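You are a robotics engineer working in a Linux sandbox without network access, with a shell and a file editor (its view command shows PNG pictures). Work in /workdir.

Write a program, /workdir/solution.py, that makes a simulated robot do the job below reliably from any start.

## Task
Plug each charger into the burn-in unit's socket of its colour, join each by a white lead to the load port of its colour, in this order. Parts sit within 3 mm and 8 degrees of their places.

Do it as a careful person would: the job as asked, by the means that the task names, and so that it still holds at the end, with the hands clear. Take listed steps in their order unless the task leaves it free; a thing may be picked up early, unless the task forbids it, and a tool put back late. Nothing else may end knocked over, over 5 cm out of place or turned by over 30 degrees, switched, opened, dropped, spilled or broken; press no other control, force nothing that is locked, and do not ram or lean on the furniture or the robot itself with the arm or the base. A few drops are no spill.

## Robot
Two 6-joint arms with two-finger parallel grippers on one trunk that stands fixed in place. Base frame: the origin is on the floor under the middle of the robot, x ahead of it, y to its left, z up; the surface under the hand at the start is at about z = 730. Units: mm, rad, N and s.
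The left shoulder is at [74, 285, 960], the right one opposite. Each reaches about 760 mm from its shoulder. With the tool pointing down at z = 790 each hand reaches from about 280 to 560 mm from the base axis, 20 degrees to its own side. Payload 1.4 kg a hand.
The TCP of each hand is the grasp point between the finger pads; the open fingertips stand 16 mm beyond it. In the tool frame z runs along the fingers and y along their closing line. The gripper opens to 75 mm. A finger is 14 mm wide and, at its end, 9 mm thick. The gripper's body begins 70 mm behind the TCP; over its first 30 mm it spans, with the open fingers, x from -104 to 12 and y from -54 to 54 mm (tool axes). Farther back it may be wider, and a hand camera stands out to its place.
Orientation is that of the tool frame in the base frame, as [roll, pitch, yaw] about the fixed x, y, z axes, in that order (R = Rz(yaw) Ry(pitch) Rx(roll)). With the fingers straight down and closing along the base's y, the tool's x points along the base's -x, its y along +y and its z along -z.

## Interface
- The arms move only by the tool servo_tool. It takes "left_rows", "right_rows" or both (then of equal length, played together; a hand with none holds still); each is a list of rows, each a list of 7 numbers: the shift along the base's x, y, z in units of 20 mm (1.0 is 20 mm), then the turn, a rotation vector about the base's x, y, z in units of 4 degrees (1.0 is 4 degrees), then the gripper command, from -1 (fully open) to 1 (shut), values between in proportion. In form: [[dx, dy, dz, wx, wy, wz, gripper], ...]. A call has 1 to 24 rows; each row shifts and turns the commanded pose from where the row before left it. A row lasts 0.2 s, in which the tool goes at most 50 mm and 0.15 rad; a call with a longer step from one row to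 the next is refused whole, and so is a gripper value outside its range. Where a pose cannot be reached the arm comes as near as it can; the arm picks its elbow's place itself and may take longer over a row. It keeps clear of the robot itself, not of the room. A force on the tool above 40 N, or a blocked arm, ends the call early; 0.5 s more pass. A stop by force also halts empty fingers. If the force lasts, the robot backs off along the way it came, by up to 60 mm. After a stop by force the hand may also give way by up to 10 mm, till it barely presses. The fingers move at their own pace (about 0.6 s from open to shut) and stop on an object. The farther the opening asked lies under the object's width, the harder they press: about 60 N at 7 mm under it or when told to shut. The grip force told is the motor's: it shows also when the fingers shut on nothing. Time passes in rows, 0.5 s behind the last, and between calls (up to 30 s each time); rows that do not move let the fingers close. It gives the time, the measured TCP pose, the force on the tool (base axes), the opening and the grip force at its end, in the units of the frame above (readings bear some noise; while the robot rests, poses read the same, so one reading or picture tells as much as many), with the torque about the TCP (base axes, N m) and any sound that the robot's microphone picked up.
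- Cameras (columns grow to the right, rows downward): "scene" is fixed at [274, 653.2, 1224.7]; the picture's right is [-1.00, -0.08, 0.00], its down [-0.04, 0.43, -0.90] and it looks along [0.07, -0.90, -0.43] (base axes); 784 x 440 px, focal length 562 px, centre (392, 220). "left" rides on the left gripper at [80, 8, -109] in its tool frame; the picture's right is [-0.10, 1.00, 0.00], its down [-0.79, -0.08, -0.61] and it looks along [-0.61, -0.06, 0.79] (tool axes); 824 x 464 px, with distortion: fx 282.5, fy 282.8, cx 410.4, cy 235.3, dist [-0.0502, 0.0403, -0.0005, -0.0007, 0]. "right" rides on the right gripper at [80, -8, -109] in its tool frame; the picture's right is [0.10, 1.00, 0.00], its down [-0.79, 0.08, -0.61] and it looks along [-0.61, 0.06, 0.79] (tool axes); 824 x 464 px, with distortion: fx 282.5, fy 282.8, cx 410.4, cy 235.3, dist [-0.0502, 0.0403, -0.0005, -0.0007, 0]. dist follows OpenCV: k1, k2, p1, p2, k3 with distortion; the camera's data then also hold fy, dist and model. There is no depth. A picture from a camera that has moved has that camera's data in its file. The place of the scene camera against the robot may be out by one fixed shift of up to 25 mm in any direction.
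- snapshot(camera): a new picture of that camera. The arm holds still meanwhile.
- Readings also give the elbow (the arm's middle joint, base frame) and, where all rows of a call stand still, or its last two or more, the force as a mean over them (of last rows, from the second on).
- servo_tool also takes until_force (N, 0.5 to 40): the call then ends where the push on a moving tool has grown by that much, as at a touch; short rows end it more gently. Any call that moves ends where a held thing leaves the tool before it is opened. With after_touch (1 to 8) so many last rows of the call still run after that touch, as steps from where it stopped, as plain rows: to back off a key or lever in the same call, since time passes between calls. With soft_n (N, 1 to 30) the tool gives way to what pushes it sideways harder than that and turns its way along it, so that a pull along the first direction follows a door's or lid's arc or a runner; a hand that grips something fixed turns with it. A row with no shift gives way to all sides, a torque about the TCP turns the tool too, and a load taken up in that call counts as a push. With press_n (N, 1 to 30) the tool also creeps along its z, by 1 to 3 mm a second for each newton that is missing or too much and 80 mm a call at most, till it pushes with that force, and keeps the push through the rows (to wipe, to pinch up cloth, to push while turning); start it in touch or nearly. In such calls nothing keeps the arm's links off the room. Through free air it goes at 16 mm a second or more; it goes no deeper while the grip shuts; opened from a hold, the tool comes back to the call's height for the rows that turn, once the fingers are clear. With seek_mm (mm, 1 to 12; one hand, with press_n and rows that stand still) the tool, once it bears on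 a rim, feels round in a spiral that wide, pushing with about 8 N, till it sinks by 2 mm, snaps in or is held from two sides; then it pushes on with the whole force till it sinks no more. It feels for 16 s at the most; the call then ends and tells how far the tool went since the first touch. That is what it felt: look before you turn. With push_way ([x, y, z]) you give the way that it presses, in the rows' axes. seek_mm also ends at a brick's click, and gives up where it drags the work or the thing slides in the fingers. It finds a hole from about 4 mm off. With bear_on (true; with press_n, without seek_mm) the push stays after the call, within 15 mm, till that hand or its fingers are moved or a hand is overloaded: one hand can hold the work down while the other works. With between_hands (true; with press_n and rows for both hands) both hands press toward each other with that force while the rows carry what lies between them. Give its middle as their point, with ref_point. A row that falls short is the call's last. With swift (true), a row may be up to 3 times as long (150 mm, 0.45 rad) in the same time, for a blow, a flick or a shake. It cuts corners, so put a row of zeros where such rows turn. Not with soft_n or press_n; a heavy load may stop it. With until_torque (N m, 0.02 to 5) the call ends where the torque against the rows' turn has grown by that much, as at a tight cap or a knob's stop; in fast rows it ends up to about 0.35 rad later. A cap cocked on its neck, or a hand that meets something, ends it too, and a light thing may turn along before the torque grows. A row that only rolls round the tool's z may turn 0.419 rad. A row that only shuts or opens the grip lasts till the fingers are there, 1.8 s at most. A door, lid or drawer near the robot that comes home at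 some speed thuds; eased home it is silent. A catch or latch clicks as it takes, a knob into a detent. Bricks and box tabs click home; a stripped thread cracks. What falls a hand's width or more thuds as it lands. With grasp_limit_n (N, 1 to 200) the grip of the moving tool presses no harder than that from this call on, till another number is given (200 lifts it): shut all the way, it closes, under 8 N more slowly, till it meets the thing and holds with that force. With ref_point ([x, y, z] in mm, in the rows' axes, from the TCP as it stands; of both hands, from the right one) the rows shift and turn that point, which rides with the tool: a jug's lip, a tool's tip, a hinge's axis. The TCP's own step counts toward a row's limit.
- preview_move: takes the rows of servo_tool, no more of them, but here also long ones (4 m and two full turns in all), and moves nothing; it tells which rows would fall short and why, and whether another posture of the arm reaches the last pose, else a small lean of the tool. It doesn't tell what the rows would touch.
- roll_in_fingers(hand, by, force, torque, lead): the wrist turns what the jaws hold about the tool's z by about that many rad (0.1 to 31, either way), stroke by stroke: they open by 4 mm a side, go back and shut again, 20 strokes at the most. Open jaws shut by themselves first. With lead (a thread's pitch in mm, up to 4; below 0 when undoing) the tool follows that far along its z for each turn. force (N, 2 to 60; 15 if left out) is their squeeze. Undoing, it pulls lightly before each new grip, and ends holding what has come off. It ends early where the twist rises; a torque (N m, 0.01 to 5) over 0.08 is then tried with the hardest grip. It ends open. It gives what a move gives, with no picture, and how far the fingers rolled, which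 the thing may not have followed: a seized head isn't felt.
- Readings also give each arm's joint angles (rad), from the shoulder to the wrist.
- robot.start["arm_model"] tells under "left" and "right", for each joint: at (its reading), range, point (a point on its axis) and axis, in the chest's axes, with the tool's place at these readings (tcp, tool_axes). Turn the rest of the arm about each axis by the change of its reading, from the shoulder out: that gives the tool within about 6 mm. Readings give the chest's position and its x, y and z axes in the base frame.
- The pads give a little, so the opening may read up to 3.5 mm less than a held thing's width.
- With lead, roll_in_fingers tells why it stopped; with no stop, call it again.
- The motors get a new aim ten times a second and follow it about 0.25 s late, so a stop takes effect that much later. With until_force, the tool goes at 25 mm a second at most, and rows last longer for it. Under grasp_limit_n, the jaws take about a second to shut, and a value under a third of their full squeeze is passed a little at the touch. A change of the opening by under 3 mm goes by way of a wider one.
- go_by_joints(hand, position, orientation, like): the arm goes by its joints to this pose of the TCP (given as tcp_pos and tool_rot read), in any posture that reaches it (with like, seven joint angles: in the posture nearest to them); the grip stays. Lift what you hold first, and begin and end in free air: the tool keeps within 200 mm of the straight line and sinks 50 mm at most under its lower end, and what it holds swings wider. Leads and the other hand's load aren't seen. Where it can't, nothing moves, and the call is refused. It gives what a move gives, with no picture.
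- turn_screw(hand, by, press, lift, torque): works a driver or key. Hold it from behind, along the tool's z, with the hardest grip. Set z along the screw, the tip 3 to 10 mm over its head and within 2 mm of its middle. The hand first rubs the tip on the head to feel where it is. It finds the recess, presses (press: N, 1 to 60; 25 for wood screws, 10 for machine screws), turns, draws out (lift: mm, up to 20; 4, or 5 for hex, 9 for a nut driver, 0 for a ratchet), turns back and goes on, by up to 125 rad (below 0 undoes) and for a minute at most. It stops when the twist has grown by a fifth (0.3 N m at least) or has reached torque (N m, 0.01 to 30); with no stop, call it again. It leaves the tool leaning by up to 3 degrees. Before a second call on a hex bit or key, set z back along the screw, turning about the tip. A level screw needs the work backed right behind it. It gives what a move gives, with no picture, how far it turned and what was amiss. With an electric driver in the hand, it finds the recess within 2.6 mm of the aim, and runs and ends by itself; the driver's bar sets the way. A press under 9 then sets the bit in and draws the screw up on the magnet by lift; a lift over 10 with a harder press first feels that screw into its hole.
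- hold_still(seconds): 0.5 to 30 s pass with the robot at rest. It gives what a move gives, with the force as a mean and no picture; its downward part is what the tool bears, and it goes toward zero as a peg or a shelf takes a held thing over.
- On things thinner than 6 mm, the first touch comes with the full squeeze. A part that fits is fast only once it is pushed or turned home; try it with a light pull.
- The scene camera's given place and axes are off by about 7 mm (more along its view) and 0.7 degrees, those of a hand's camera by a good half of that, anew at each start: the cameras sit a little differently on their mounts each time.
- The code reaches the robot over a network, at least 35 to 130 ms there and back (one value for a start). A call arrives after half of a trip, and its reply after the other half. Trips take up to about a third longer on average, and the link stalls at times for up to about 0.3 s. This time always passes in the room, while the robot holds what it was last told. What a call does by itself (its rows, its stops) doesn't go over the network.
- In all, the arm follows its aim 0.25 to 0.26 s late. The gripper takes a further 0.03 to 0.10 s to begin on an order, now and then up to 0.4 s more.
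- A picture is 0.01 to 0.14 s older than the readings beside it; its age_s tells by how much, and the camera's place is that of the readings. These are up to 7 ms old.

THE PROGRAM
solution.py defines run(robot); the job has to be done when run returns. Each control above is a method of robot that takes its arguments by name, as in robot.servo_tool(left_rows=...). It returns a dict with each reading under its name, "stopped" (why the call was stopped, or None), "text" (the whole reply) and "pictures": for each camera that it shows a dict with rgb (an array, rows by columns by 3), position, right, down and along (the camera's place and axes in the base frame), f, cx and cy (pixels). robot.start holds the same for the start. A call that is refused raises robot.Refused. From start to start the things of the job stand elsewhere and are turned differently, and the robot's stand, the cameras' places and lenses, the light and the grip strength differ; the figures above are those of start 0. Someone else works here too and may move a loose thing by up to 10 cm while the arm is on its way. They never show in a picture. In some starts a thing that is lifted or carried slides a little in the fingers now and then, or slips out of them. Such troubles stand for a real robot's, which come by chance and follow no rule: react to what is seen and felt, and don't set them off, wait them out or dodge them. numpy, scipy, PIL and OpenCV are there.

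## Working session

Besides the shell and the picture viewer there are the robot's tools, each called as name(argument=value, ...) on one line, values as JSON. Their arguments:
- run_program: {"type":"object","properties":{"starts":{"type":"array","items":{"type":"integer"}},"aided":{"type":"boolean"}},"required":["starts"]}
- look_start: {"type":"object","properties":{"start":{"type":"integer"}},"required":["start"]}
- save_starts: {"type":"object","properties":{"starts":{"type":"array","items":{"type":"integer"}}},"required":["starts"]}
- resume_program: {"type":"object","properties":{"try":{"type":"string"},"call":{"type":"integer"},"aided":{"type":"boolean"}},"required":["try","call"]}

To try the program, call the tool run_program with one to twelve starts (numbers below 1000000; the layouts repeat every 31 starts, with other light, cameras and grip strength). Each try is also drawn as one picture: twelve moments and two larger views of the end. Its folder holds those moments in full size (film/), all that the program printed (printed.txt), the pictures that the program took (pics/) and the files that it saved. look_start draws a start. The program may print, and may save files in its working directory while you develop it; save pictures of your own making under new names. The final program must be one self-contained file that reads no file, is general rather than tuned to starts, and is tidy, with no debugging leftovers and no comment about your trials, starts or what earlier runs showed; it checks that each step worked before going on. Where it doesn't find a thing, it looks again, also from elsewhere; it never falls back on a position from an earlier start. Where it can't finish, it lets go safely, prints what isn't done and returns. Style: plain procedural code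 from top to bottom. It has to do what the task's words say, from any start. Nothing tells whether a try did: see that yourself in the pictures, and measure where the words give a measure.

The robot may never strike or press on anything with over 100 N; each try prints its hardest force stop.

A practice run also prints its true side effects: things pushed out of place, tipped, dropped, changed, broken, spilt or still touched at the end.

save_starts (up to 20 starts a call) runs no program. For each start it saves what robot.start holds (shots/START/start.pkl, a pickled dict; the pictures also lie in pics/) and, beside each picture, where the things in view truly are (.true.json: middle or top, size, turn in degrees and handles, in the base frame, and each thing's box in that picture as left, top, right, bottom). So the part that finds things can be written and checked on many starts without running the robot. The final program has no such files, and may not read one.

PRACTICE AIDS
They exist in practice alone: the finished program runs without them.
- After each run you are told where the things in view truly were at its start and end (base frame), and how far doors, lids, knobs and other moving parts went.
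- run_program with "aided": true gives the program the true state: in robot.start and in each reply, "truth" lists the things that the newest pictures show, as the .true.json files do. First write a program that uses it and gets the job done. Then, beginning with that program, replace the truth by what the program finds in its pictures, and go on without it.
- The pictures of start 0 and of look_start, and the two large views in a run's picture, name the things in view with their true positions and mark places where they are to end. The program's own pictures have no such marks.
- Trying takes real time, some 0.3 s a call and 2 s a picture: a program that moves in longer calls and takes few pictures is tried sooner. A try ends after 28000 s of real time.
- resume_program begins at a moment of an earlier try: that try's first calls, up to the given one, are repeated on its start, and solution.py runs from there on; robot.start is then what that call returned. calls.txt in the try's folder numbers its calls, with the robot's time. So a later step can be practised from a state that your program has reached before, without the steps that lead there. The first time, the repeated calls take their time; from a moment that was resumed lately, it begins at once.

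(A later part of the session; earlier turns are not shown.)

```bash
cd /workdir && cat dev/find.py
```

```text
# ---------------------------------------------------------------- finding things on the table

MAP_CORNER = np.array([-380, -420])
MAP_POINTS = np.dstack(np.mgrid[0:380, 0:860]) + MAP_CORNER
MAP_X, MAP_Y = MAP_POINTS[..., 0], MAP_POINTS[..., 1]


def top_view(pic, image, height):
    """An image laid onto a level plane: one cell a millimetre, rows along the unit's x, columns along its y."""
    points = apply(inv(pic["camera"]), np.dstack([MAP_POINTS, np.full(MAP_X.shape, height)]))
    pixels = project(pic, points)
    seen = in_view(pic, pixels) & (np.linalg.norm(points, axis=2) < np.minimum(2.2 * points[..., 2], 520))
    return sample(np.float32(image), pixels) * seen


def on_map(image, points):
    """Values of a map under points of the unit's frame."""
    cells = np.clip(np.round(points[..., :2] - MAP_CORNER), 0, np.subtract(MAP_X.shape, 1)).astype(int)
    return image[cells[..., 0], cells[..., 1]]


def paleness(pic):
    """From 0 on the mat to 1 on white things, whatever the light."""
    surround = cv2.medianBlur(np.uint8(pic["layers"]["bright"]), 61).astype(np.float32)
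    return np.clip(pic["layers"]["white"] / np.clip(surround, 0.6 * pic["light"], 1.3 * pic["light"]) - 0.7, 0, 1)


def lying(kind, x, y, heading):
    return pose((x, y, SIZES[kind][1] / 2), (0, 0, heading))


def middle_of(thing):
    return apply(thing["pose"], (-LENGTHS[thing["kind"]] / 2, 0, 0))


def best_lying(pic, guesses):
    """Of several guesses at a lying thing, the one that fits the picture best, with its pose refined."""
    results = []
    for guess in guesses:
        length = LENGTHS[guess["kind"]]
        expected = inv(pic["camera"]) @ guess["pose"] @ pose((length / 2, 0, 0))
        T, share = fit(pic, outline_of(guess, "off mat"), expected, expected, (15, 15, 0.7, 0.5, 0.5, 12), (6, 5, 4, 3, 2, 1.5))
        axis = project(pic, apply(T, np.linspace((-length - 20, 0, 0), (20, 0, 0), 20)))
        merit = share * (1 + in_view(pic, axis).mean()) / 2
        if guess["kind"] == "charger":  # Its white cap tells the back from the front.
            cap = project(pic, apply(T, np.linspace((1 - length, -8, 8.5), (1 - length, 8, 8.5), 9)))[None]
            low, high = (sample(pic["layers"][layer], cap) for layer in ("white", "bright"))
            merit += 0.5 * np.mean(np.clip((2 * low - high) / pic["light"], 0, 1) * in_view(pic, cap))
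        results.append(dict(guess, pose=pic["camera"] @ T, share=share, merit=merit))
    return max(results, key=lambda thing: thing["merit"])


def plug_pattern(heading):
    """What a plug and the first of its cable look like from above, about the middle of its body."""
    x, y = np.moveaxis(np.dstack(np.mgrid[-36:37, -36:37]) @ pose(turn=(0, 0, heading))[:2, :2], 2, 0)
    y = np.abs(y)
    body, cable = (np.abs(x) < 12) & (y < 5.5), (x < -13) & (x > -32) & (y < 2.5)
    around = (np.abs(x) < 12) & (y > 12) & (y < 16) | (x < -19) & (x > -32) & (y > 6) & (y < 11) | (x > 26) & (x < 34) & (y < 6)
    return np.float32(0.65 * body / body.sum() + 0.35 * cable / cable.sum() - 0.7 * around / around.sum())


def find_plugs(pic):
    """The plugs that lie in view."""
    pale = top_view(pic, paleness(pic), 7)
    matches = np.array([cv2.filter2D(pale, -1, plug_pattern(heading)) for heading in range(0, 360, 10)])
    best = matches.max(0)
    found = []
    for i, j in np.argwhere((best > 0.7) & (best == cv2.dilate(best, np.ones((13, 13)))) & (MAP_X < -12)):
        heading = 10 * np.argmax(matches[:, i, j])
        found.append(best_lying(pic, [{"kind": kind, "pose": lying(kind, *MAP_POINTS[i, j], heading)} for kind in PLUG_BODIES]))
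    return found


def hue_offset(rgb, hue):
    """How many degrees colours are from a hue; greys are far from all."""
    hsv = cv2.cvtColor(np.float32(rgb), cv2.COLOR_RGB2HSV)
    return np.where(hsv[..., 1] > 0.2, np.abs((hsv[..., 0] - hue + 180) % 360 - 180), 180)


def find_chargers(pic, colour):
    """The chargers of a colour that lie in view."""
    patches = (top_view(pic, hue_offset(pic["rgb"], HUES[colour]) < 18, 14) > 0.5) & (MAP_X < -8) & (MAP_Y < UNIT_LEFT + 90)
    patches = cv2.morphologyEx(np.uint8(patches), cv2.MORPH_OPEN, np.ones((9, 9)))
    stats, middles = cv2.connectedComponentsWithStats(patches)[2:]
    found = []
    for area, middle in zip(stats[1:, cv2.CC_STAT_AREA], middles[1:, ::-1] + MAP_CORNER):
        if 700 < area < 4000:
            found.append(best_lying(pic, [{"kind": "charger", "colour": colour, "pose": lying("charger", *middle, heading)}
                                          for heading in range(0, 360, 30)]))
            top = np.array([[(x, y, 10) for x in range(-34, -8, 4) for y in range(-9, 10, 3)]])
            pixels = project(pic, apply(inv(pic["camera"]) @ found[-1]["pose"], top))
            found[-1]["rgb"] = sample(pic["rgb"], pixels)[:, np.argsort(~in_view(pic, pixels)[0], kind="stable")[:25]]
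    return found


def one_of_each(chargers, colours):
    """The chargers that best go with these colours, each given its colour."""
    offsets = [np.median(hue_offset(thing["rgb"], HUES[colour])) for thing in chargers for colour in colours]
    offsets = np.reshape(offsets, (len(chargers), len(colours)))
    merits = np.reshape([thing["merit"] for thing in chargers], (-1, 1))
    pairs = zip(*linear_sum_assignment(np.minimum(offsets, 30) ** 2 - 500 * merits))
    return [dict(chargers[i], colour=colours[j]) for i, j in pairs if offsets[i, j] < 22]


def bay_colours(pic):
    """The colour of each bay's panel, from left to right."""
    spots = np.array([[(0, y + across, up) for across in range(-60, 25, 3) for up in (39, 53)] for y in BAYS])
    pixels = project(pic, apply(inv(pic["camera"]), spots))
    rgb, seen = sample(pic["rgb"], pixels), in_view(pic, pixels)
    votes = np.array([np.sum((hue_offset(rgb, hue) < 16) & seen, 1) for hue in HUES.values()])
    return [list(HUES)[k] for k in linear_sum_assignment(votes.T, maximize=True)[1]]


def cable_tracks(pic, plug, shortest=175, longest=285):
    """Where smooth white tracks end that start at a plug, unless told of about a lead's length: x, y, heading and cost."""
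    pale = cv2.GaussianBlur(top_view(pic, paleness(pic), 2), (0, 0), 1)
    eye = pic["camera"][:3, 3]
    behind = apply(plug, [(-PLUG_LENGTH - 6, 0, 0), (-PLUG_LENGTH - 10, 0, 0)]) - eye
    first, second = (eye + behind * (2 - eye[2]) / behind[:, 2:])[:, :2]
    tracks = np.array([[*second, np.arctan2(*(second - first)[::-1]), 0]])
    bends = np.radians([-28, -14, -6, 0, 6, 14, 28])
    ends = []
    for length in range(0, longest, 3):
        bend = np.tile(bends, len(tracks))
        tracks = np.repeat(tracks, len(bends), 0)
        tracks[:, 2] += bend
        tracks[:, :2] += 3 * np.c_[np.cos(tracks[:, 2]), np.sin(tracks[:, 2])]
        tracks[:, 3] += 1 - np.minimum(on_map(pale, tracks) / 0.6, 1) + 4 * bend ** 2
        tracks = tracks[np.argsort(tracks[:, 3])]
        distinct = np.unique(np.round(tracks[:, :3] / (2, 2, 0.2)), axis=0, return_index=True)[1]
        tracks = tracks[np.sort(distinct)[:800]]
        if length > shortest:
            ends.append(tracks)
    return np.vstack(ends)


def lead_cost(tracks, plug):
    """How far the best of these tracks is from being a cable that runs into this lying plug."""
    apart = np.linalg.norm(tracks[:, :2] - apply(plug, (-PLUG_LENGTH - 10, 0, 0))[:2], axis=1)
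    askew = 1 - np.cos(tracks[:, 2] - np.radians(heading_of(plug)))
    return np.min(tracks[:, 3] + np.maximum(apart - 3, 0) / 2 + 10 * askew)


def paint_thing(image, thing, margin, value):
    corners = apply(thing["pose"], box_of(thing["kind"], margin))
    paint(image, (corners[:, :2] - MAP_CORNER)[:, ::-1], value)


def height_map(table, leave_out):
    """How high things stand on the table, all but one."""
    heights = table["clutter"].copy()
    for thing in sorted(table["lying"] + table["plugged"], key=lambda thing: thing["pose"][2, 3]):
        if thing is not leave_out:
            top = thing["pose"][2, 3] + SIZES[thing["kind"]][1] / 2
            paint_thing(heights, thing, 1, top)
            if thing["kind"] != "charger":
                tail = apply(thing["pose"], PLUG_TAIL)[:, :2]
                in_bay = sum(other["colour"] == thing.get("colour") for other in table["plugged"])
                if in_bay:  # From a socket the cable stands out in the air, all the way if both ends are in.
                    tail = np.vstack([tail, tail * (0, 1) - (130, 0) if in_bay == 3 else tail - (30, 0)])
                paint(heights, (tail - MAP_CORNER)[:, ::-1], top - 2)
    return heights


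def is_sure(thing):
    """Whether a find fits its picture well enough to be relied on."""
    return thing["share"] > 0.4 and thing["merit"] > (0.8 if thing["kind"] == "charger" else 0.55)


def read_table(pics, colours, plugged):
    """What pictures from above show: the lying things, the bare mat and the height of whatever else is there."""
    found = []
    pics = [without(pic, inv(pic["camera"]), plugged) for pic in pics]
    for pic in pics:
        finds = find_plugs(pic) + [thing for colour in colours for thing in find_chargers(pic, colour)]
        cables = top_view(without(pic, inv(pic["camera"]), filter(is_sure, finds)), paleness(pic), 2) > 0.6
        found += [dict(thing, cables=cables) for thing in finds]
    things, doubtful = [], []
    for thing in sorted(found, key=lambda thing: -thing["merit"] - is_sure(thing)):
        others = things + doubtful + [part for part in plugged if part["kind"] == "charger"]
        apart = [np.linalg.norm((middle_of(thing) - middle_of(other))[:2]) / SIZES[other["kind"]][0] for other in others]
        if min(apart, default=1) > 0.75 and (is_sure(thing) or thing["kind"] != "charger" and thing["merit"] > 0.3):
            (things if is_sure(thing) else doubtful).append(thing)
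    chargers = one_of_each([thing for thing in things if thing["kind"] == "charger"], colours)
    things = chargers + [thing for thing in things if thing["kind"] != "charger"]
    seen = np.any([top_view(pic, pic["clear"], 0) > 0.5 for pic in pics], 0)
    bare = np.any([cv2.erode(top_view(pic, pic["on mat"], 0), np.ones((5, 5))) > 0.5 for pic in pics], 0)
    beside = (MAP_Y > UNIT_LEFT) | (MAP_Y < UNIT_RIGHT)
    bulky = cv2.morphologyEx(np.uint8(seen & ~bare & beside), cv2.MORPH_OPEN, np.ones((25, 25)))
    for thing in things:
        bulky[np.linalg.norm(MAP_POINTS - middle_of(thing)[:2], axis=2) < 40] = 0
    clutter = bulky * (30 + cv2.distanceTransform(bulky, cv2.DIST_L2, 3))
    clutter[-1, ~beside[-1]] = UNIT_TOP
    return {"pics": pics, "lying": things, "doubtful": doubtful, "plugged": plugged, "bare": bare, "clutter": clutter}


def free_places(table, thing, near, least_x, keep_clear):
    """A few places with room for a thing and the fingers, best first, none before the sockets at keep_clear."""
    kind, bare = thing["kind"], np.uint8(table["bare"])
    paint_thing(bare, dict(thing, pose=thing["pose"] @ pose((TIPS[kind], 0, 0))), 6, 1)
    paint_thing(bare, thing, 9, 1)
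    bare[height_map(table, thing) > 0] = 0
    cost = np.linalg.norm((MAP_POINTS - near) * (1.5, 1), axis=2)
    cost += np.linalg.norm(MAP_POINTS - thing["pose"][:2, 3], axis=2) / 4
    for aside, ahead, penalty in ((21, 12, 50), (14, 6, 100), (4, 2, np.inf)):
        left, behind = int(SIZES[kind][0] / 2 + aside), int(LENGTHS[kind] + 4)
        kernel = np.ones((behind + int(TIPS[kind] + ahead), 2 * left))
        cost[cv2.erode(bare, kernel, anchor=(left, behind)) == 0] += penalty
    cost[(MAP_X < least_x) | (MAP_X > -28) | (MAP_Y > UNIT_LEFT - 22) | (MAP_Y < UNIT_RIGHT)] = np.inf
    for y in keep_clear:
        cost[(np.abs(MAP_Y - y) < 52) & (MAP_X > -105)] = np.inf
    places = []
    while len(places) < 6 and np.isfinite(cost.min()):
        places.append((cost.min(), MAP_POINTS.reshape(-1, 2)[np.argmin(cost)]))
        cost[np.linalg.norm(MAP_POINTS - places[-1][1], axis=2) < 35] = np.inf
    return places
```

```bash
cd /workdir && cat dev/vis.py; cat dev/rec.py; cat dev/build.sh dev/final.sh; cat dev/dv.py
```

```text
"""Plug five chargers into the burn-in unit, then join each by a lead to the load port of its colour.

The arms' readings are too coarse for the sockets, so every hand picture is fitted to the unit's face, and the work
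is done in the unit's frame: the origin on the table under the middle socket, x into the unit, y to the left, z up.
A part's own frame has its origin at the front of its body and x along its tip. Lengths are in mm, angles in degrees.
"""
import cv2
import numpy as np
from scipy.optimize import linear_sum_assignment
from scipy.spatial.transform import Rotation

# ---------------------------------------------------------------- poses

def pose(shift=(0, 0, 0), turn=(0, 0, 0)):
    """A 4 x 4 pose from a shift (mm) and a rotation vector (degrees)."""
    T = np.eye(4)
    T[:3, :3] = Rotation.from_rotvec(np.array(turn, float), degrees=True).as_matrix()
    T[:3, 3] = shift
    return T


def inv(T):
    return np.linalg.inv(T)


def apply(T, points):
    return np.asarray(points, float) @ T[:3, :3].T + T[:3, 3]


def six(T):
    """Shift and rotation vector of a pose, as six numbers."""
    return np.r_[T[:3, 3], Rotation.from_matrix(T[:3, :3]).as_rotvec(degrees=True)]


def difference(A, B):
    """The shift and the turn, in the outer frame's axes, that bring pose B onto pose A."""
    return np.r_[A[:3, 3] - B[:3, 3], six(A @ inv(B))[3:]]


def moved(T, by):
    """A pose shifted and turned about its own origin by six numbers, in the outer frame's axes."""
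    return pose(T[:3, 3] + by[:3], by[3:]) @ pose(-T[:3, 3]) @ T


def raised(T, height):
    return pose((0, 0, height)) @ T


def heading_of(T):
    return np.degrees(np.arctan2(T[1, 0], T[0, 0]))


def unit_length(v):
    return v / np.maximum(np.linalg.norm(v, axis=-1, keepdims=True), 1e-9)

# ---------------------------------------------------------------- pictures

def project(pic, points):
    """Pixels of points given in the camera's frame."""
    z = np.maximum(points[..., 2], 5.0)
    x, y = np.clip(points[..., 0] / z, -3, 3), np.clip(points[..., 1] / z, -3, 3)
    k1, k2, p1, p2, k3 = pic["dist"]
    r2 = x * x + y * y
    radial = 1 + r2 * (k1 + r2 * (k2 + r2 * k3))
    u = x * radial + 2 * p1 * x * y + p2 * (r2 + 2 * x * x)
    v = y * radial + p1 * (r2 + 2 * y * y) + 2 * p2 * x * y
    return np.stack([pic["f"] * u + pic["cx"] - 0.5, pic["fy"] * v + pic["cy"] - 0.5], -1)


def rays(pic, pixels):
    """Directions of sight through pixels, in the camera's frame."""
    lens = np.array([[pic["f"], 0, pic["cx"] - 0.5], [0, pic["fy"], pic["cy"] - 0.5], [0, 0, 1]])
    flat = cv2.undistortPoints(np.array(pixels, float).reshape(-1, 1, 2), lens, np.array(pic["dist"], float))
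    return np.c_[flat.reshape(-1, 2), np.ones(len(flat))]


def sample(image, pixels):
    """Values of an image at a two-dimensional array of pixels."""
    pixels = pixels.astype(np.float32)
    return cv2.remap(image, pixels[..., 0], pixels[..., 1], cv2.INTER_CUBIC, borderMode=cv2.BORDER_REPLICATE)


def in_view(pic, pixels):
    """Which pixels lie in the picture and aren't hidden by the hand."""
    rows, columns = pic["clear"].shape
    u, v = np.moveaxis(np.clip(np.round(pixels), 0, (columns - 1, rows - 1)).astype(int), -1, 0)
    return pic["clear"][v, u]


def add_layers(pic):
    """Grey images in each of which one kind of surface stands out bright."""
    rgb = cv2.GaussianBlur(pic["rgb"].astype(np.float32), (0, 0), 0.6)
    r, g, b = cv2.split(rgb)
    low, high = np.minimum(np.minimum(r, g), b), np.maximum(np.maximum(r, g), b)
    mat = np.median(r[:150] / (g[:150] + 1))
    pic["light"] = np.median(high[:150]) + 1
    pic["on mat"] = (r < (mat + 1) / 2 * g) & (b < g)
    pic["layers"] = {"white": low, "off mat": 2 * np.maximum(r - mat * g, 0), "bright": high, "dark": -high,
                     "yellow": r - b, "orange": r - b, "pink": r - g, "purple": b - g, "blue": b - g}
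    pic["clear"] = np.pad(np.ones(np.subtract(g.shape, 6), bool), 3)


def paint(image, pixels, value):
    cv2.fillConvexPoly(image, cv2.convexHull(np.round(pixels).astype(np.int32)), float(value))


def hide(pic, bodies):
    """Mark what convex bodies cover; their corners are in the camera's frame."""
    hidden = np.zeros(pic["clear"].shape, np.uint8)
    for corners in bodies:
        paint(hidden, project(pic, corners), 1)
    pic["clear"] = pic["clear"] & (cv2.dilate(hidden, np.ones((3, 3))) == 0)


def hide_hand(pic, tool, opening):
    fingers = [(part + (0, opening / 2, 0)) * (1, side, 1) for part in (FINGERTIP, FINGER_ROOT) for side in (-1, 1)]
    hide(pic, [apply(tool, corners) for corners in fingers + [PALM]])

# ---------------------------------------------------------------- outlines

def rectangle(x, y, z, width, height, corner, steps, hole=False):
    """Points on the level and the upright sides of a rectangle across x, so many mm apart, and their outward directions."""
    points, outward = [], []
    for side in (-1, 1):
        for length, step, along, out in ((width, steps[0], (0, 1, 0), (0, 0, side * height / 2)),
                                         (height, steps[1], (0, 0, 1), (0, side * width / 2, 0))):
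            n = max(2, round((length - 2 * corner) / step))
            t = ((np.arange(n) + 0.5) / n - 0.5) * (length - 2 * corner)
            points.append(np.add((x, y, z), out) + np.outer(t, along))
            outward.append(np.tile(np.sign(out), (n, 1)))
    return np.vstack(points), np.vstack(outward) * (-1.0 if hole else 1.0)


def flat_edges(pic, T, points, outward):
    """Edges that are drawn on a face across x: their points and their outward directions in the picture."""
    here = project(pic, apply(T, points))
    along = project(pic, apply(T, points + 0.1 * np.cross(outward, (1, 0, 0)))) - here
    out = project(pic, apply(T, points + 0.1 * outward)) - here
    normals = unit_length(along[:, ::-1] * (1, -1))
    return points, normals * np.sign(np.sum(normals * out, 1))[:, None]


def silhouette(pic, T, vertices, step=1.5):
    """The outline of a convex body: its points and their outward directions in the picture."""
    pixels = project(pic, apply(T, vertices))
    ring = cv2.convexHull(pixels.astype(np.float32), returnPoints=False).ravel()
    sides = np.roll(pixels[ring], -1, 0) - pixels[ring]
    lengths = np.linalg.norm(sides, axis=1)
    ends = np.cumsum(lengths)
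    at = np.linspace(0, ends[-1], int(np.clip(ends[-1] / step, 12, 300)), endpoint=False)
    k = np.searchsorted(ends, at, side="right")
    rest = ((ends[k] - at) / lengths[k])[:, None]
    points = vertices[ring[k]] * rest + vertices[np.roll(ring, -1)[k]] * (1 - rest)
    return points, unit_length(sides[k][:, ::-1] * (1, -1))


def rounded_body(rings, width, height, corner):
    """Vertices of a body along x with a rounded cross-section; rings holds (x, inset)."""
    angles = np.radians(np.linspace(0, 90, 7 if corner > 4 else 4))
    vertices = []
    for x, inset in rings:
        radius = max(corner - inset, 0.0)
        y = width / 2 - inset - radius + radius * np.cos(angles)
        z = height / 2 - inset - radius + radius * np.sin(angles)
        vertices += [np.c_[np.full(len(y), x), sy * y, sz * z] for sy in (-1, 1) for sz in (-1, 1)]
    return np.vstack(vertices)


def find_edges(pic, layer, pixels, normals, reach):
    """For each outline point: how far out the layer drops most steeply, and by how much per pixel."""
    steps = np.arange(-reach - 1, reach + 1.01, 0.5)
    profile = sample(pic["layers"][layer], pixels[:, None] + steps[:, None] * normals[:, None])
    drop = profile[:, :-2] - profile[:, 2:]
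    peak = (drop[:, 1:-1] >= drop[:, :-2]) & (drop[:, 1:-1] > drop[:, 2:])
    steps = steps[2:-2]
    merit = drop[:, 1:-1] * peak * (1 - 0.5 * (steps / reach) ** 2)
    if layer in ("white", "off mat"):
        merit = merit / (profile[:, 4:] + 10)
    k = np.argmax(merit, axis=1)
    i = np.arange(len(k))
    before, top, after = drop[i, k], drop[i, k + 1], drop[i, k + 2]
    between = np.clip(0.5 * (before - after) / np.minimum(before - 2 * top + after, -1e-6), -1, 1)
    return steps[k] + 0.5 * between, top * peak[i, k] * in_view(pic, pixels)


def fit(pic, outline, T, expected, spread, reaches=(4, 3, 2, 1.5)):
    """Refine the pose T of a thing in the camera's frame till its outline lies on the picture's edges.

    The thing is expected at a pose, give or take spread (mm and degrees, in its own axes).
    Returns the pose and the share of the outline that agrees with the picture.
    """
    nudges = [pose(v[:3], v[3:]) for v in 0.01 * np.eye(6)]
    spread = np.array(spread, float)
    for reach in reaches:
        points, normals, targets, weights, shown = [], [], [], [], 0
        for layer, X, N in outline(pic, T):
            if len(X):
                pixels = project(pic, apply(T, X))
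                shift, drop = find_edges(pic, layer, pixels, N, reach)
                shown += in_view(pic, pixels).sum()
                points.append(X), normals.append(N), targets.append(pixels + shift[:, None] * N)
                weights.append(np.clip((drop - 2.5) / 6, 0, 1))
        X, N, target, weight = np.vstack(points), np.vstack(normals), np.vstack(targets), np.concatenate(weights)
        for scale in (reach / 2, reach / 4, max(reach / 6, 0.35)):
            pixels = project(pic, apply(T, X))
            miss = np.sum((target - pixels) * N, 1)
            J = np.stack([np.sum((project(pic, apply(T @ d, X)) - pixels) * N, 1) / 0.01 for d in nudges], 1)
            w = weight / (1 + (miss / scale) ** 2) ** 2
            step = np.linalg.solve(J.T @ (J * w[:, None]) + np.diag(spread ** -2),
                                   J.T @ (w * miss) - six(inv(expected) @ T) / spread ** 2)
            T = T @ pose(step[:3], step[3:])
    return T, np.sum(weight * (np.abs(miss) < 0.7)) / max(shown, 30)


def best_of(fits):
    return max(fits, key=lambda result: result[1])

# ---------------------------------------------------------------- the things' shapes

BAY_PITCH = 104.0
LOAD_OFFSET = -48.1
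PORT_HEIGHT = 26.7
UNIT_LEFT, UNIT_RIGHT, UNIT_TOP = 250.5, -286.7, 74.3
BAYS = [(2 - k) * BAY_PITCH for k in range(5)]
HUES = {"orange": 26, "yellow": 50, "blue": 218, "purple": 276, "pink": 342}
CHARGER_LENGTH = 44.1
PLUG_LENGTH = 25.0
SIZES = {"charger": (38.0, 20.0), "wide": (17.0, 11.0), "narrow": (13.0, 10.0)}
LENGTHS = {"charger": CHARGER_LENGTH, "wide": PLUG_LENGTH, "narrow": PLUG_LENGTH}
TIPS = {"charger": 16.0, "wide": 9.0, "narrow": 6.5}


def joined(pieces):
    return np.vstack([p[0] for p in pieces]), np.vstack([p[1] for p in pieces])


PLATE_EDGES = joined([edge for y in BAYS for edge in (
    rectangle(0, y, PORT_HEIGHT, 46.4, 26.5, 4.5, (4, 3)), rectangle(0, y + LOAD_OFFSET, PORT_HEIGHT, 20.5, 16.2, 3, (3, 3)),
    rectangle(0, y - 6.35, PORT_HEIGHT, 2.7, 7.6, 1, (3, 3), True),
    rectangle(0, y + 6.35, PORT_HEIGHT, 2.7, 7.6, 1, (3, 3), True),
    rectangle(0, y + LOAD_OFFSET, PORT_HEIGHT, 9.65, 3.6, 1.2, (2, 2), True))]
    + [(np.array([(0, y, UNIT_TOP) for y in range(-284, 250, 7)]), np.tile((0, 0, -1.0), (77, 1)))])
PANEL_EDGES = joined([rectangle(0, y - 18.1, PORT_HEIGHT + 4.15, 96.2, 52.0, 5, (7, 2.5)) for y in BAYS]
                     + [(np.linspace((0, y, 45), (0, y, 70), 12), np.tile((0, -np.sign(y), 0), (12, 1)))
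                        for y in (UNIT_LEFT, UNIT_RIGHT)])
CHARGER_BODY = rounded_body([(0, 2), (-0.6, 0.6), (-2, 0), (3 - CHARGER_LENGTH, 0)], 39.1, 20.1, 10.05)
CHARGER_CAP = rounded_body([(3 - CHARGER_LENGTH, 1.3), (0.5 - CHARGER_LENGTH, 1.3), (-CHARGER_LENGTH, 1.8)], 39.1, 20.1, 10.05)
CHARGER_PORT = rectangle(-CHARGER_LENGTH, 0, 0, 13.0, 5.3, 0.7, (0.7, 0.7), True)
PLUG_RINGS = [(0, 1.5), (-0.45, 0.45), (-1.5, 0), (1.5 - PLUG_LENGTH, 0), (0.45 - PLUG_LENGTH, 0.45), (-PLUG_LENGTH, 1.5)]
PLUG_BODIES = {kind: rounded_body(PLUG_RINGS, *SIZES[kind], 1.5) for kind in ("wide", "narrow")}
PLUG_TIPS = {"wide": rounded_body([(0, 0), (8.6, 0)], 11.8, 4.5, 0.3),
             "narrow": rounded_body([(0, 0), (6.4, 0)], 8.2, 2.5, 1.2)}
PLUG_TAIL = rounded_body([(-PLUG_LENGTH, 0), (-PLUG_LENGTH - 10, 0.9)], 7, 7, 3.5)
FINGERTIP = np.array([(6, 0, 16), (6, 2.6, 16), (-6, 0, 16), (-6, 2.6, 16), (-25, 0, -8), (7.5, 0, -8), (7.5, 6, -8)])
FINGER_ROOT = np.array([(-25, 0, -8), (7.5, 0, -8), (7.5, 8, -8), (10, 22, -45), (12, 22, -72), (12, 0, -72), (-71, 0, -60)])
PALM = np.array([(x, y, z) for x, z in ((11, -70), (21, -115), (-20, -70)) for y in (-37, 37)])


def box_of(kind, margin=0.0):
    """The corners of a part's body, whose front is at x = 0."""
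    y, z = np.divide(SIZES[kind], 2) + margin
    return np.array([(x, sy * y, sz * z) for x in (margin, -LENGTHS[kind] - margin) for sy in (-1, 1) for sz in (-1, 1)])


def without(pic, unit, parts):
    """The picture less what some parts cover; unit is the unit's pose in the camera's frame."""
    rest = dict(pic)
    hide(rest, [apply(unit @ part["pose"], box_of(part["kind"], 1.5)) for part in parts])
    return rest


def unit_outline(pic, T):
    """An outline gives, for a pose in the camera's frame, its edges: layer, points and outward directions."""
    return [("white", *flat_edges(pic, T, *PLATE_EDGES)), ("bright", *flat_edges(pic, T, *PANEL_EDGES))]


def charger_outline(colour):
    def outline(pic, T):
        X, N = silhouette(pic, T, CHARGER_BODY)
        body = X[:, 0] > 3.5 - CHARGER_LENGTH
        if inv(T)[0, 3] > -CHARGER_LENGTH - 10:
            return [(colour, X, N)]
        Y, M = silhouette(pic, T, CHARGER_CAP)
        cap = Y[:, 0] < 0.6 - CHARGER_LENGTH
        return [(colour, X[body], N[body]), ("white", Y[cap], M[cap]), ("white", *flat_edges(pic, T, *CHARGER_PORT))]
    return outline


def plug_outline(kind, layer):
    def outline(pic, T):
        pieces = [silhouette(pic, T, body, 1.2) for body in (PLUG_BODIES[kind], PLUG_TIPS[kind], PLUG_TAIL)]
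        pixels = [project(pic, apply(T, X)) for X, N in pieces]
        edges = []
        for k, (X, N) in enumerate(pieces):
            free = X[:, 0] > -PLUG_LENGTH - 8
            for j in {0, 1, 2} - {k}:
                outside = np.max(pixels[k] @ pieces[j][1].T - np.sum(pixels[j] * pieces[j][1], 1), axis=1)
                free &= outside > (1 if k else -0.7)
            edges.append((X[free], N[free]))
        return [(layer, *joined(edges))]
    return outline


def outline_of(thing, layer="white"):
    return charger_outline(thing["colour"]) if thing["kind"] == "charger" else plug_outline(thing["kind"], layer)


def finger_outline(opening):
    def outline(pic, T):
        edges = [silhouette(pic, T, (FINGERTIP + (0, opening / 2, 0)) * (1, side, 1), 0.7) for side in (-1, 1)]
        return [("dark", X[X[:, 2] > -5], N[X[:, 2] > -5]) for X, N in edges]
    return outline


def slide_onto(pic, outline, T, span, rolls=(0,)):
    """Swing a pose about the camera, by up to span degrees, to where its outline meets the most edges."""
    swings = np.arange(-span, span + 0.1, 0.5)
    turns = np.array([(a, b, c) for a in swings for b in swings for c in rolls])
    score = -0.1 * np.sum(turns ** 2, 1)
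    for layer, X, N in outline(pic, T):
        pixels = project(pic, apply(T, X))
        seen = in_view(pic, pixels)
        if seen.any():
            per_degree = np.array([project(pic, apply(pose(turn=axis) @ T, X[seen])) - pixels[seen] for axis in np.eye(3)])
            spots, image = pixels[seen] + np.tensordot(turns, per_degree, 1), pic["layers"][layer]
            score += np.clip(sample(image, spots - 1.6 * N[seen]) - sample(image, spots + 1.6 * N[seen]), -10, 20).sum(1)
    return pose(turn=turns[np.argmax(score)]) @ T


def told_camera(pic):
    """The camera's pose in the base frame, as the robot tells it."""
    T = pose(pic["position"])
    T[:3, :3] = Rotation.from_matrix(np.column_stack([pic["right"], pic["down"], pic["along"]])).as_matrix()
    return T


def socket_plates(pic, facing):
    """Middles, in the camera's frame, of the pale plates that show two slots."""
    found = []
    for level in np.geomspace(30, 220, 14):
        contours, tree = cv2.findContours(np.uint8(pic["layers"]["white"] > level), cv2.RETR_CCOMP, cv2.CHAIN_APPROX_NONE)
        holes = np.bincount(tree[0][:, 3] + 1, minlength=len(contours) + 1)[1:] if contours else []
        for k in np.flatnonzero(np.equal(holes, 2)):
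            sight = rays(pic, contours[k])
            hull = cv2.convexHull(np.float32(sight[:, :2]))
            area = cv2.contourArea(np.float32(sight[:, :2]))
            if area * pic["f"] ** 2 > 200 and area > 0.9 * cv2.contourArea(hull):
                m = cv2.moments(hull)
                ray = np.array([m["m10"] / m["m00"], m["m01"] / m["m00"], 1])
                place = ray * np.sqrt(1130 * abs(ray @ facing) / area)
                if all(np.linalg.norm(place - other) > 40 for other in found):
                    found.append(place)
    return found


def search_unit(pic):
    """The unit's pose in the camera's frame, found without knowing where it stands, and how well it fits."""
    ahead, left, up = told_camera(pic)[:3, :3]
    plates = sorted(socket_plates(pic, ahead), key=lambda p: -p @ left)
    best = (None, 0.0)
    for k, first in enumerate(plates):
        for last in plates[k + 1:]:
            apart = np.linalg.norm(first - last) / BAY_PITCH
            bays = round(apart)
            y = unit_length(first - last)
            if not 1 <= bays <= 4 or abs(apart / bays - 1) > 0.12 or y @ left < 0.85:
                continue
            T = np.eye(4)
            x = unit_length(np.cross(y, up))
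            T[:3, :3] = np.column_stack([x, y, np.cross(x, y)])
            for bay in BAYS[:5 - bays]:
                T[:3, 3] = first * bays / apart - T[:3, :3] @ (0, bay, PORT_HEIGHT)
                best = best_of([best, fit(pic, unit_outline, T, T, (30, 30, 30, 5, 5, 8), (5, 3, 2, 1.5))])
    return best

import pickle, time, os, traceback
np.set_printoptions(precision=1, suppress=True, linewidth=250)
class Rec:
    def __init__(s,robot):
        s.robot=robot; s.start=robot.start; s.Refused=robot.Refused; s.log=[]; s.n=0; s.t=0; s.moved=None; s.last=robot.start
    def __getattr__(s,name):
        f=getattr(s.robot,name)
        def call(**k):
            r=f(**k); s.n+=1; s.last=r; s.t=r.get('time_s',s.t); s.moved=r if name=='servo_tool' else s.moved
            s.log.append((name,k,{a:(b if a!='pictures' else {c:{x:y for x,y in p.items() if x!='rgb'} for c,p in b.items()}) for a,b in r.items()}))
            if s.n>LIMIT[0]: raise SystemError('call limit')
            return r
        return call
LIMIT=[1200]
def save_state(name,rb,**k):
    arms=k['arms']; k['arms']={h:{x:y for x,y in a.items() if x not in('robot','other')} for h,a in arms.items()}
    pickle.dump(k,open(name+'.pkl','wb')); P_('STATE',name,'call',rb.n)
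def load_state(f,rb):
    k=pickle.load(open(f,'rb'))
    for a in k['arms'].values(): a['robot']=rb
    A=k['arms']; A['left']['other'],A['right']['other']=A['right'],A['left']
    return k
work=run
def run(robot):
    rb=Rec(robot)
    try: work(rb)
    except Exception: P_(traceback.format_exc()); print('EXC')
    finally: pickle.dump((dict(rb.start,pictures=None),rb.log),open('log.pkl','wb')); P_('END',rb.n,rb.t)
LOG=[]
def P_(*a):
    if not LOG: LOG.append(open('out.txt','w'))
    print(*a,file=LOG[0],flush=True)
def note(rb):
    return ' | '.join(l for l in rb.moved['text'].split('\n') if not l.startswith(('left_','right_','chest','right joints','left joints','time_s')))
NT=[0]
def show(table):
    NT[0]+=1
    pickle.dump(dict(table,doubtful=[{k:v for k,v in t.items() if k!='cables'} for t in table['doubtful']],lying=[{k:v for k,v in t.items() if k!='cables'} for t in table['lying']],pics=[{k:v for k,v in p.items() if k not in('layers','on mat')} for p in table['pics']],clutter=np.uint8(np.minimum(table['clutter'],255))),open('table%02d.pkl'%NT[0],'wb'))
    return '#%d '%NT[0]+' '.join('%s(%d,%d,%d)%d'%(t.get('colour',t['kind'])[:2],*t['pose'][:2,3],heading_of(t['pose']),100*t['share']) for t in sorted(table['lying'],key=lambda t:(t['kind']!='charger',-t['pose'][1,3])))
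def truth_near(arm,T):
    ts=[t for t in arm['robot'].last.get('truth',[]) if 'lead' not in t['name']]
    if not ts: return ''
    p=in_base(arm,T@pose((-12,0,0)))[:3,3]; t=min(ts,key=lambda t:np.linalg.norm(t['centre']-p))
    return '%s%s y%s t%s'%(t['name'][:2],[int(v) for v in t['centre']],t.get('yaw',0)+90,t.get('tilt')) if np.linalg.norm(t['centre']-p)<45 else ''
_rt=read_table
def read_table(*a):
    t=_rt(*a); P_("  table",show(t)); return t
cd /workdir; cat dev/vis.py dev/find.py dev/ctl.py dev/act.py dev/rec.py $1 > solution.py; python -c "import ast;ast.parse(open('solution.py').read())"
cd /workdir; cat dev/vis.py dev/find.py dev/ctl.py dev/act.py | grep -v '#D$' > solution.py; python dev/lint.py
import sys,json,pickle,glob
sys.path.insert(0,'/workdir/dev')
exec(open('/workdir/dev/vis.py').read()); exec(open('/workdir/dev/find.py').read()); exec(open('/workdir/dev/ctl.py').read()); exec(open('/workdir/dev/act.py').read()); P_=print
from montage import montage
np.set_printoptions(precision=2, suppress=True, linewidth=200)
def load(f):
    d=json.load(open(f[:-4]+'.json')); d['rgb']=cv2.imread(f)[:,:,::-1].copy()
    for k in ('position','right','down','along'): d[k]=np.array(d[k],float)
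    add_layers(d); return d
def overlay(pic,items,s=6,pad=14,size=None,gamma=0.8):
    P=[project(pic,apply(T,X)) for T,X in items]
    A=np.vstack(P); A=A[in_picture(pic,A,0)]
    lo=np.maximum(A.min(0)-pad,0).astype(int); hi=(A.max(0)+pad).astype(int)
    im=pic['rgb'][lo[1]:hi[1],lo[0]:hi[0],::-1]
    if size: s=min(size[0]/im.shape[1],size[1]/im.shape[0])
    im=cv2.resize((255*(im/255.)**gamma).astype('u1'),None,fx=s,fy=s,interpolation=cv2.INTER_CUBIC)
    for k,p in enumerate(P):
        for u in p: cv2.circle(im,tuple((((u-lo+0.5)*s-0.5)*16).astype(int).tolist()),16,[(0,0,255),(255,255,0),(0,255,0),(255,0,255)][k%4],-1,cv2.LINE_AA,4)
    return im[::-1,::-1].copy()
import os
def pics_of(run):
    """call number -> picture file"""
    calls=[int(l.split()[0]) for l in open('/workdir/runs/%s/calls.txt'%run) if 'snapshot' in l]
    fs=sorted((f for f in os.listdir('/workdir/runs/%s/pics'%run) if f.endswith('.png') and not f.startswith('000_')),key=lambda f:int(f.split('_')[0]))
    return {c:'/workdir/runs/%s/pics/%s'%(run,f) for c,f in zip(calls[-len(fs):],fs)}
def crop(pic,c,half=(40,35),s=5,marks=(),label='',gamma=0.75):
    c=np.round(c).astype(int); lo=c-half
    M=np.float32([[s,0,(0.5-lo[0])*s-0.5],[0,s,(0.5-lo[1])*s-0.5]])
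    im=cv2.warpAffine((255*(pic['rgb'][:,:,::-1]/255.)**gamma).astype('u1'),M,(2*half[0]*s,2*half[1]*s),flags=cv2.INTER_CUBIC)
    for k,p in enumerate(marks):
        for u in p: cv2.circle(im,tuple((((u-lo+0.5)*s-0.5)*16).astype(int).tolist()),18,[(0,0,255),(255,255,0),(0,255,0),(255,0,255)][k%4],-1,cv2.LINE_AA,4)
    im=im[::-1,::-1].copy(); cv2.putText(im,label,(4,14),0,0.5,(0,255,255),1); return im
def table_of(run,n):
    T=pickle.load(open('/workdir/runs/%s/table%02d.pkl'%(run,n),'rb'))
    for p in T['pics']:
        c=p['clear']; add_layers(p); p['clear']=c
    T['clutter']=np.float32(T['clutter'])
    return T
```

```bash
cd /workdir && ls runs/022_start26 runs/022_start26/film runs/022_start30; ls runs/022_start26/pics | wc -l; cat runs/022_start26/printed.txt; cat runs/022_start30/printed.txt; df -h /workdir | tail -1
```

```text
runs/022_start26:
calls.txt
film
film.png
pics
printed.txt
solution.py

runs/022_start26/film:
00_0s.png
01_98s.png
02_294s.png
03_594s.png
04_1051s.png
05_1497s.png
06_2319s.png
07_3190s.png
08_3942s.png
09_4617s.png
10_5688s.png
11_6308s.png

runs/022_start30:
calls.txt
film
film.png
pics
printed.txt
solution.py
1836
Not done: the orange charger is not joined to its load port.
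Not done: the yellow charger is not joined to its load port.
Not done: the blue charger is not joined to its load port.
Not done: the purple charger is not joined to its load port.
Not done: the pink charger is not joined to its load port.
Not done: the orange charger is not joined to its load port.
Not done: the yellow charger is not joined to its load port.
Not done: the blue charger is not joined to its load port.
/dev/vda        252G   13G   69G  16% /
```

View /workdir/runs/022_start26/film.png

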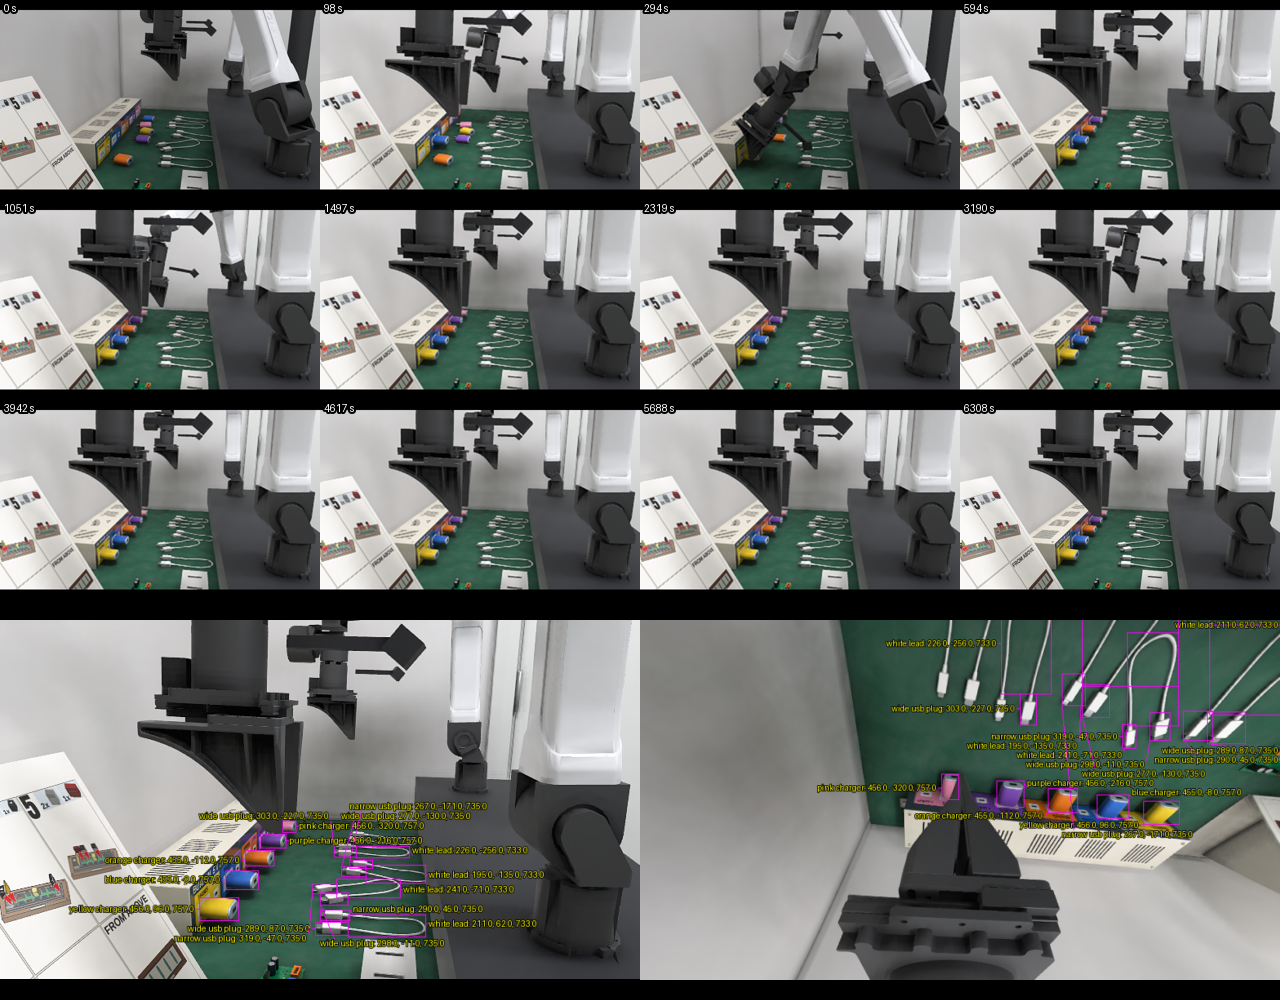

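```bash
cd /workdir && sed -n 215,290p runs/022_start26/calls.txt | cut -c1-200; ls shots | sort -n | tr '\n' ' '; ls runs | tr '\n' ' '
```

```text
215 423.6 s servo_tool
216 423.8 s snapshot
217 425.4 s servo_tool
218 425.5 s snapshot
219 427.1 s servo_tool
220 427.2 s snapshot
221 428.8 s servo_tool
222 429.0 s snapshot
223 430.8 s servo_tool
224 432.0 s servo_tool
225 434.1 s servo_tool
226 434.2 s snapshot
227 435.9 s servo_tool
228 438.2 s servo_tool
229 438.3 s snapshot
230 440.9 s servo_tool
231 441.0 s snapshot
232 451.6 s servo_tool
233 452.2 s preview_move
234 452.4 s preview_move
235 452.6 s preview_move
236 452.9 s preview_move
237 453.7 s preview_move
238 453.9 s preview_move
239 454.1 s preview_move
240 454.3 s preview_move
241 455.2 s preview_move
242 455.4 s preview_move
243 455.7 s preview_move
244 455.9 s preview_move
245 459.3 s servo_tool
246 459.4 s snapshot
247 462.1 s servo_tool
248 462.2 s snapshot
249 472.7 s servo_tool
250 473.2 s preview_move
251 473.4 s preview_move
252 473.6 s preview_move
253 473.8 s preview_move
254 474.7 s preview_move
255 474.9 s preview_move
256 475.1 s preview_move
257 475.3 s preview_move
258 476.1 s preview_move
259 476.3 s preview_move
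260 476.5 s preview_move
261 476.8 s preview_move
262 480.9 s servo_tool
263 481.0 s snapshot
264 483.3 s servo_tool
265 483.4 s snapshot
266 485.4 s servo_tool
267 485.5 s snapshot
268 487.7 s servo_tool
269 487.9 s snapshot
270 490.1 s servo_tool
271 490.2 s snapshot
272 513.2 s servo_tool
273 513.8 s preview_move
274 514.0 s preview_move
275 514.2 s preview_move
276 514.4 s preview_move
277 515.2 s preview_move
278 515.5 s preview_move
279 515.7 s preview_move
280 515.9 s preview_move
281 516.8 s preview_move
282 517.0 s preview_move
283 517.2 s preview_move
284 517.4 s preview_move
285 521.5 s servo_tool
286 521.6 s snapshot
287 523.6 s servo_tool
288 523.7 s snapshot
289 525.8 s servo_tool
290 525.9 s snapshot
0 1 2 3 4 5 6 7 8 9 10 11 12 13 14 15 16 17 18 19 31 32 33 34 35 36 37 38 39 40 41 42 43 44 45 46 47 48 49 50 010_start0 010_start1 010_start6 011_start0 011_start1 011_start6 012_start0 012_start1 012_start6 013_start10 013_start11 013_start12 013_start2 013_start3 013_start4 013_start5 013_start7 013_start8 013_start9 014_start0 014_start1 014_start6 015_start0 015_start1 015_start2 015_start3 015_start4 015_start6 016_start0 016_start1 016_start10 016_start11 016_start2 016_start3 016_start4 016_start5 016_start6 016_start7 016_start8 016_start9 017_start10 017_start12 017_start13 017_start14 017_start15 017_start16 017_start17 017_start18 017_start19 017_start38 017_start4 017_start7 018_start19 019_start19 020_start13 020_start14 020_start17 020_start19 020_start31 020_start32 020_start33 020_start34 020_start36 020_start37 020_start39 020_start42 021_start19 021_start31 021_start34 021_start35 021_start38 021_start40 021_start41 021_start42 021_start43 021_start46 021_start47 021_start49 022_start20 022_start21 022_start22 022_start23 022_start24 022_start25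 022_start26 022_start27 022_start28 022_start29 022_start30 022_start50 
```

save_starts(starts=[20,21,22,23,24,25,26,27,28,29,30])

```text
shots/20: start.pkl, pics/000_scene.true.json, pics/000_right.true.json, pics/000_left.true.json
shots/21: start.pkl, pics/000_scene.true.json, pics/000_right.true.json, pics/000_left.true.json
shots/22: start.pkl, pics/000_scene.true.json, pics/000_right.true.json, pics/000_left.true.json
shots/23: start.pkl, pics/000_scene.true.json, pics/000_right.true.json, pics/000_left.true.json
shots/24: start.pkl, pics/000_scene.true.json, pics/000_right.true.json, pics/000_left.true.json
shots/25: start.pkl, pics/000_scene.true.json, pics/000_right.true.json, pics/000_left.true.json
shots/26: start.pkl, pics/000_scene.true.json, pics/000_right.true.json, pics/000_left.true.json
shots/27: start.pkl, pics/000_scene.true.json, pics/000_right.true.json, pics/000_left.true.json
shots/28: start.pkl, pics/000_scene.true.json, pics/000_right.true.json, pics/000_left.true.json
shots/29: start.pkl, pics/000_scene.true.json, pics/000_right.true.json, pics/000_left.true.json
shots/30: start.pkl, pics/000_scene.true.json, pics/000_right.true.json, pics/000_left.true.json
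```

```bash
cd /workdir && ls dev/old | tr '\n' ' '; grep -n "TRUNK_FRONT =" dev/old/*.py | head -20; grep -h -o "STOP.*" runs/0*/out.txt | cut -c1-260 | sed -E 's/[0-9.-]+/N/g' | sort | uniq -c | sort -rn | head -20
```

```text
act.py act15.py act16.py act17.py act20.py act21.py act21a.py act22.py ctl.py ctl15.py ctl16.py ctl17.py ctl20.py ctl21.py ctl21a.py ctl22.py find.py find15.py find16.py find17.py find20.py find21.py find21a.py find22.py solution22.py vis.py vis15.py vis16.py vis17.py vis20.py vis21.py vis22.py dev/old/ctl15.py:5:TRUNK_FRONT = 212.0
dev/old/ctl16.py:5:TRUNK_FRONT = 212.0
dev/old/ctl17.py:5:TRUNK_FRONT = 212.0
dev/old/ctl20.py:5:TRUNK_FRONT = 212.0
dev/old/ctl21.py:5:TRUNK_FRONT = 212.0
dev/old/ctl21a.py:5:TRUNK_FRONT = 212.0
dev/old/ctl22.py:5:TRUNK_FRONT = 212.0
dev/old/solution22.py:596:TRUNK_FRONT = 212.0
    481 STOP right stopped in row N (right hand): the force on the tool changed by as much as was asked; the commanded pose now lies on the row's line, as far along as the tool got [N N  N]
    381 STOP right stopped in row N (right hand): the force on the tool changed by as much as was asked; the commanded pose now lies on the row's line, as far along as the tool got [N  N  N]
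    124 STOP left stopped in row N (left hand): the force on the tool changed by as much as was asked; the commanded pose now lies on the row's line, as far along as the tool got [N  N  N]
     88 STOP right stopped in row N (right hand): the force on the tool changed by as much as was asked; the commanded pose now lies on the row's line, as far along as the tool got [N N N]
     68 STOP right stopped in row N (right hand): the force on the tool changed by as much as was asked; the commanded pose now lies on the row's line, as far along as the tool got [N  N   N]
     64 STOP right stopped in row N (right hand): the force on the tool changed by as much as was asked; the commanded pose now lies on the row's line, as far along as the tool got [N N  N ]
     48 STOP right stops so far: N, the hardest at N N | stopped in row N (right hand): the force on the tool changed by as much as was asked; the commanded pose now lies on the row's line, as far along as the tool got [N  N  N]
     45 STOP right stopped in row N (right hand): the force on the tool changed by as much as was asked; the commanded pose now lies on the row's line, as far along as the tool got [N   N  N]
     43 STOP right stopped in row N (right hand): the force on the tool changed by as much as was asked; the commanded pose now lies on the row's line, as far along as the tool got [N  N  N ]
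     38 STOP left stopped in row N (left hand): the force on the tool changed by as much as was asked; the commanded pose now lies on the row's line, as far along as the tool got [N N  N]
     36 STOP right stopped in row N (right hand): the force on the tool changed by as much as was asked; the commanded pose now lies on the row's line, as far along as the tool got [N N   N]
     35 STOP right stopped in row N (right hand): the force on the tool changed by as much as was asked; the commanded pose now lies on the row's line, as far along as the tool got [ N N  N]
     28 STOP right stops so far: N, the hardest at N N | stopped in row N (right hand): the force on the tool changed by as much as was asked; the commanded pose now lies on the row's line, as far along as the tool go [N N  N]
     26 STOP right stops so far: N, the hardest at N N | stopped in row N (right hand): the force on the tool changed by as much as was asked; the commanded pose now lies on the row's line, as far along as the tool got [N N  N]
     25 STOP right stops so far: N, the hardest at N N | stopped in row N (right hand): the force on the tool passed its limit at N N (the readings are from after the stop); the commanded pose is now the measured one
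     22 STOP left stopped in row N (left hand): the force on the tool changed by as much as was asked; the commanded pose now lies on the row's line, as far along as the tool got [ N N  N]
     21 STOP right stopped in row N (right hand): the force on the tool changed by as much as was asked; the commanded pose now lies on the row's line, as far along as the tool got [N  N N]
     20 STOP right stops so far: N, the hardest at N N | stopped in row N (right hand): the force on the tool changed by as much as was asked; the commanded pose now lies on the row's line, as far along as the tool go [N  N  N]
     16 STOP left stopped in row N (left hand): the force on the tool changed by as much as was asked; the commanded pose now lies on the row's line, as far along as the tool got [N  N   N]
     14 STOP left stopped in row N (left hand): the force on the tool changed by as much as was asked; the commanded pose now lies on the row's line, as far along as the tool got [N  N  N ]
```

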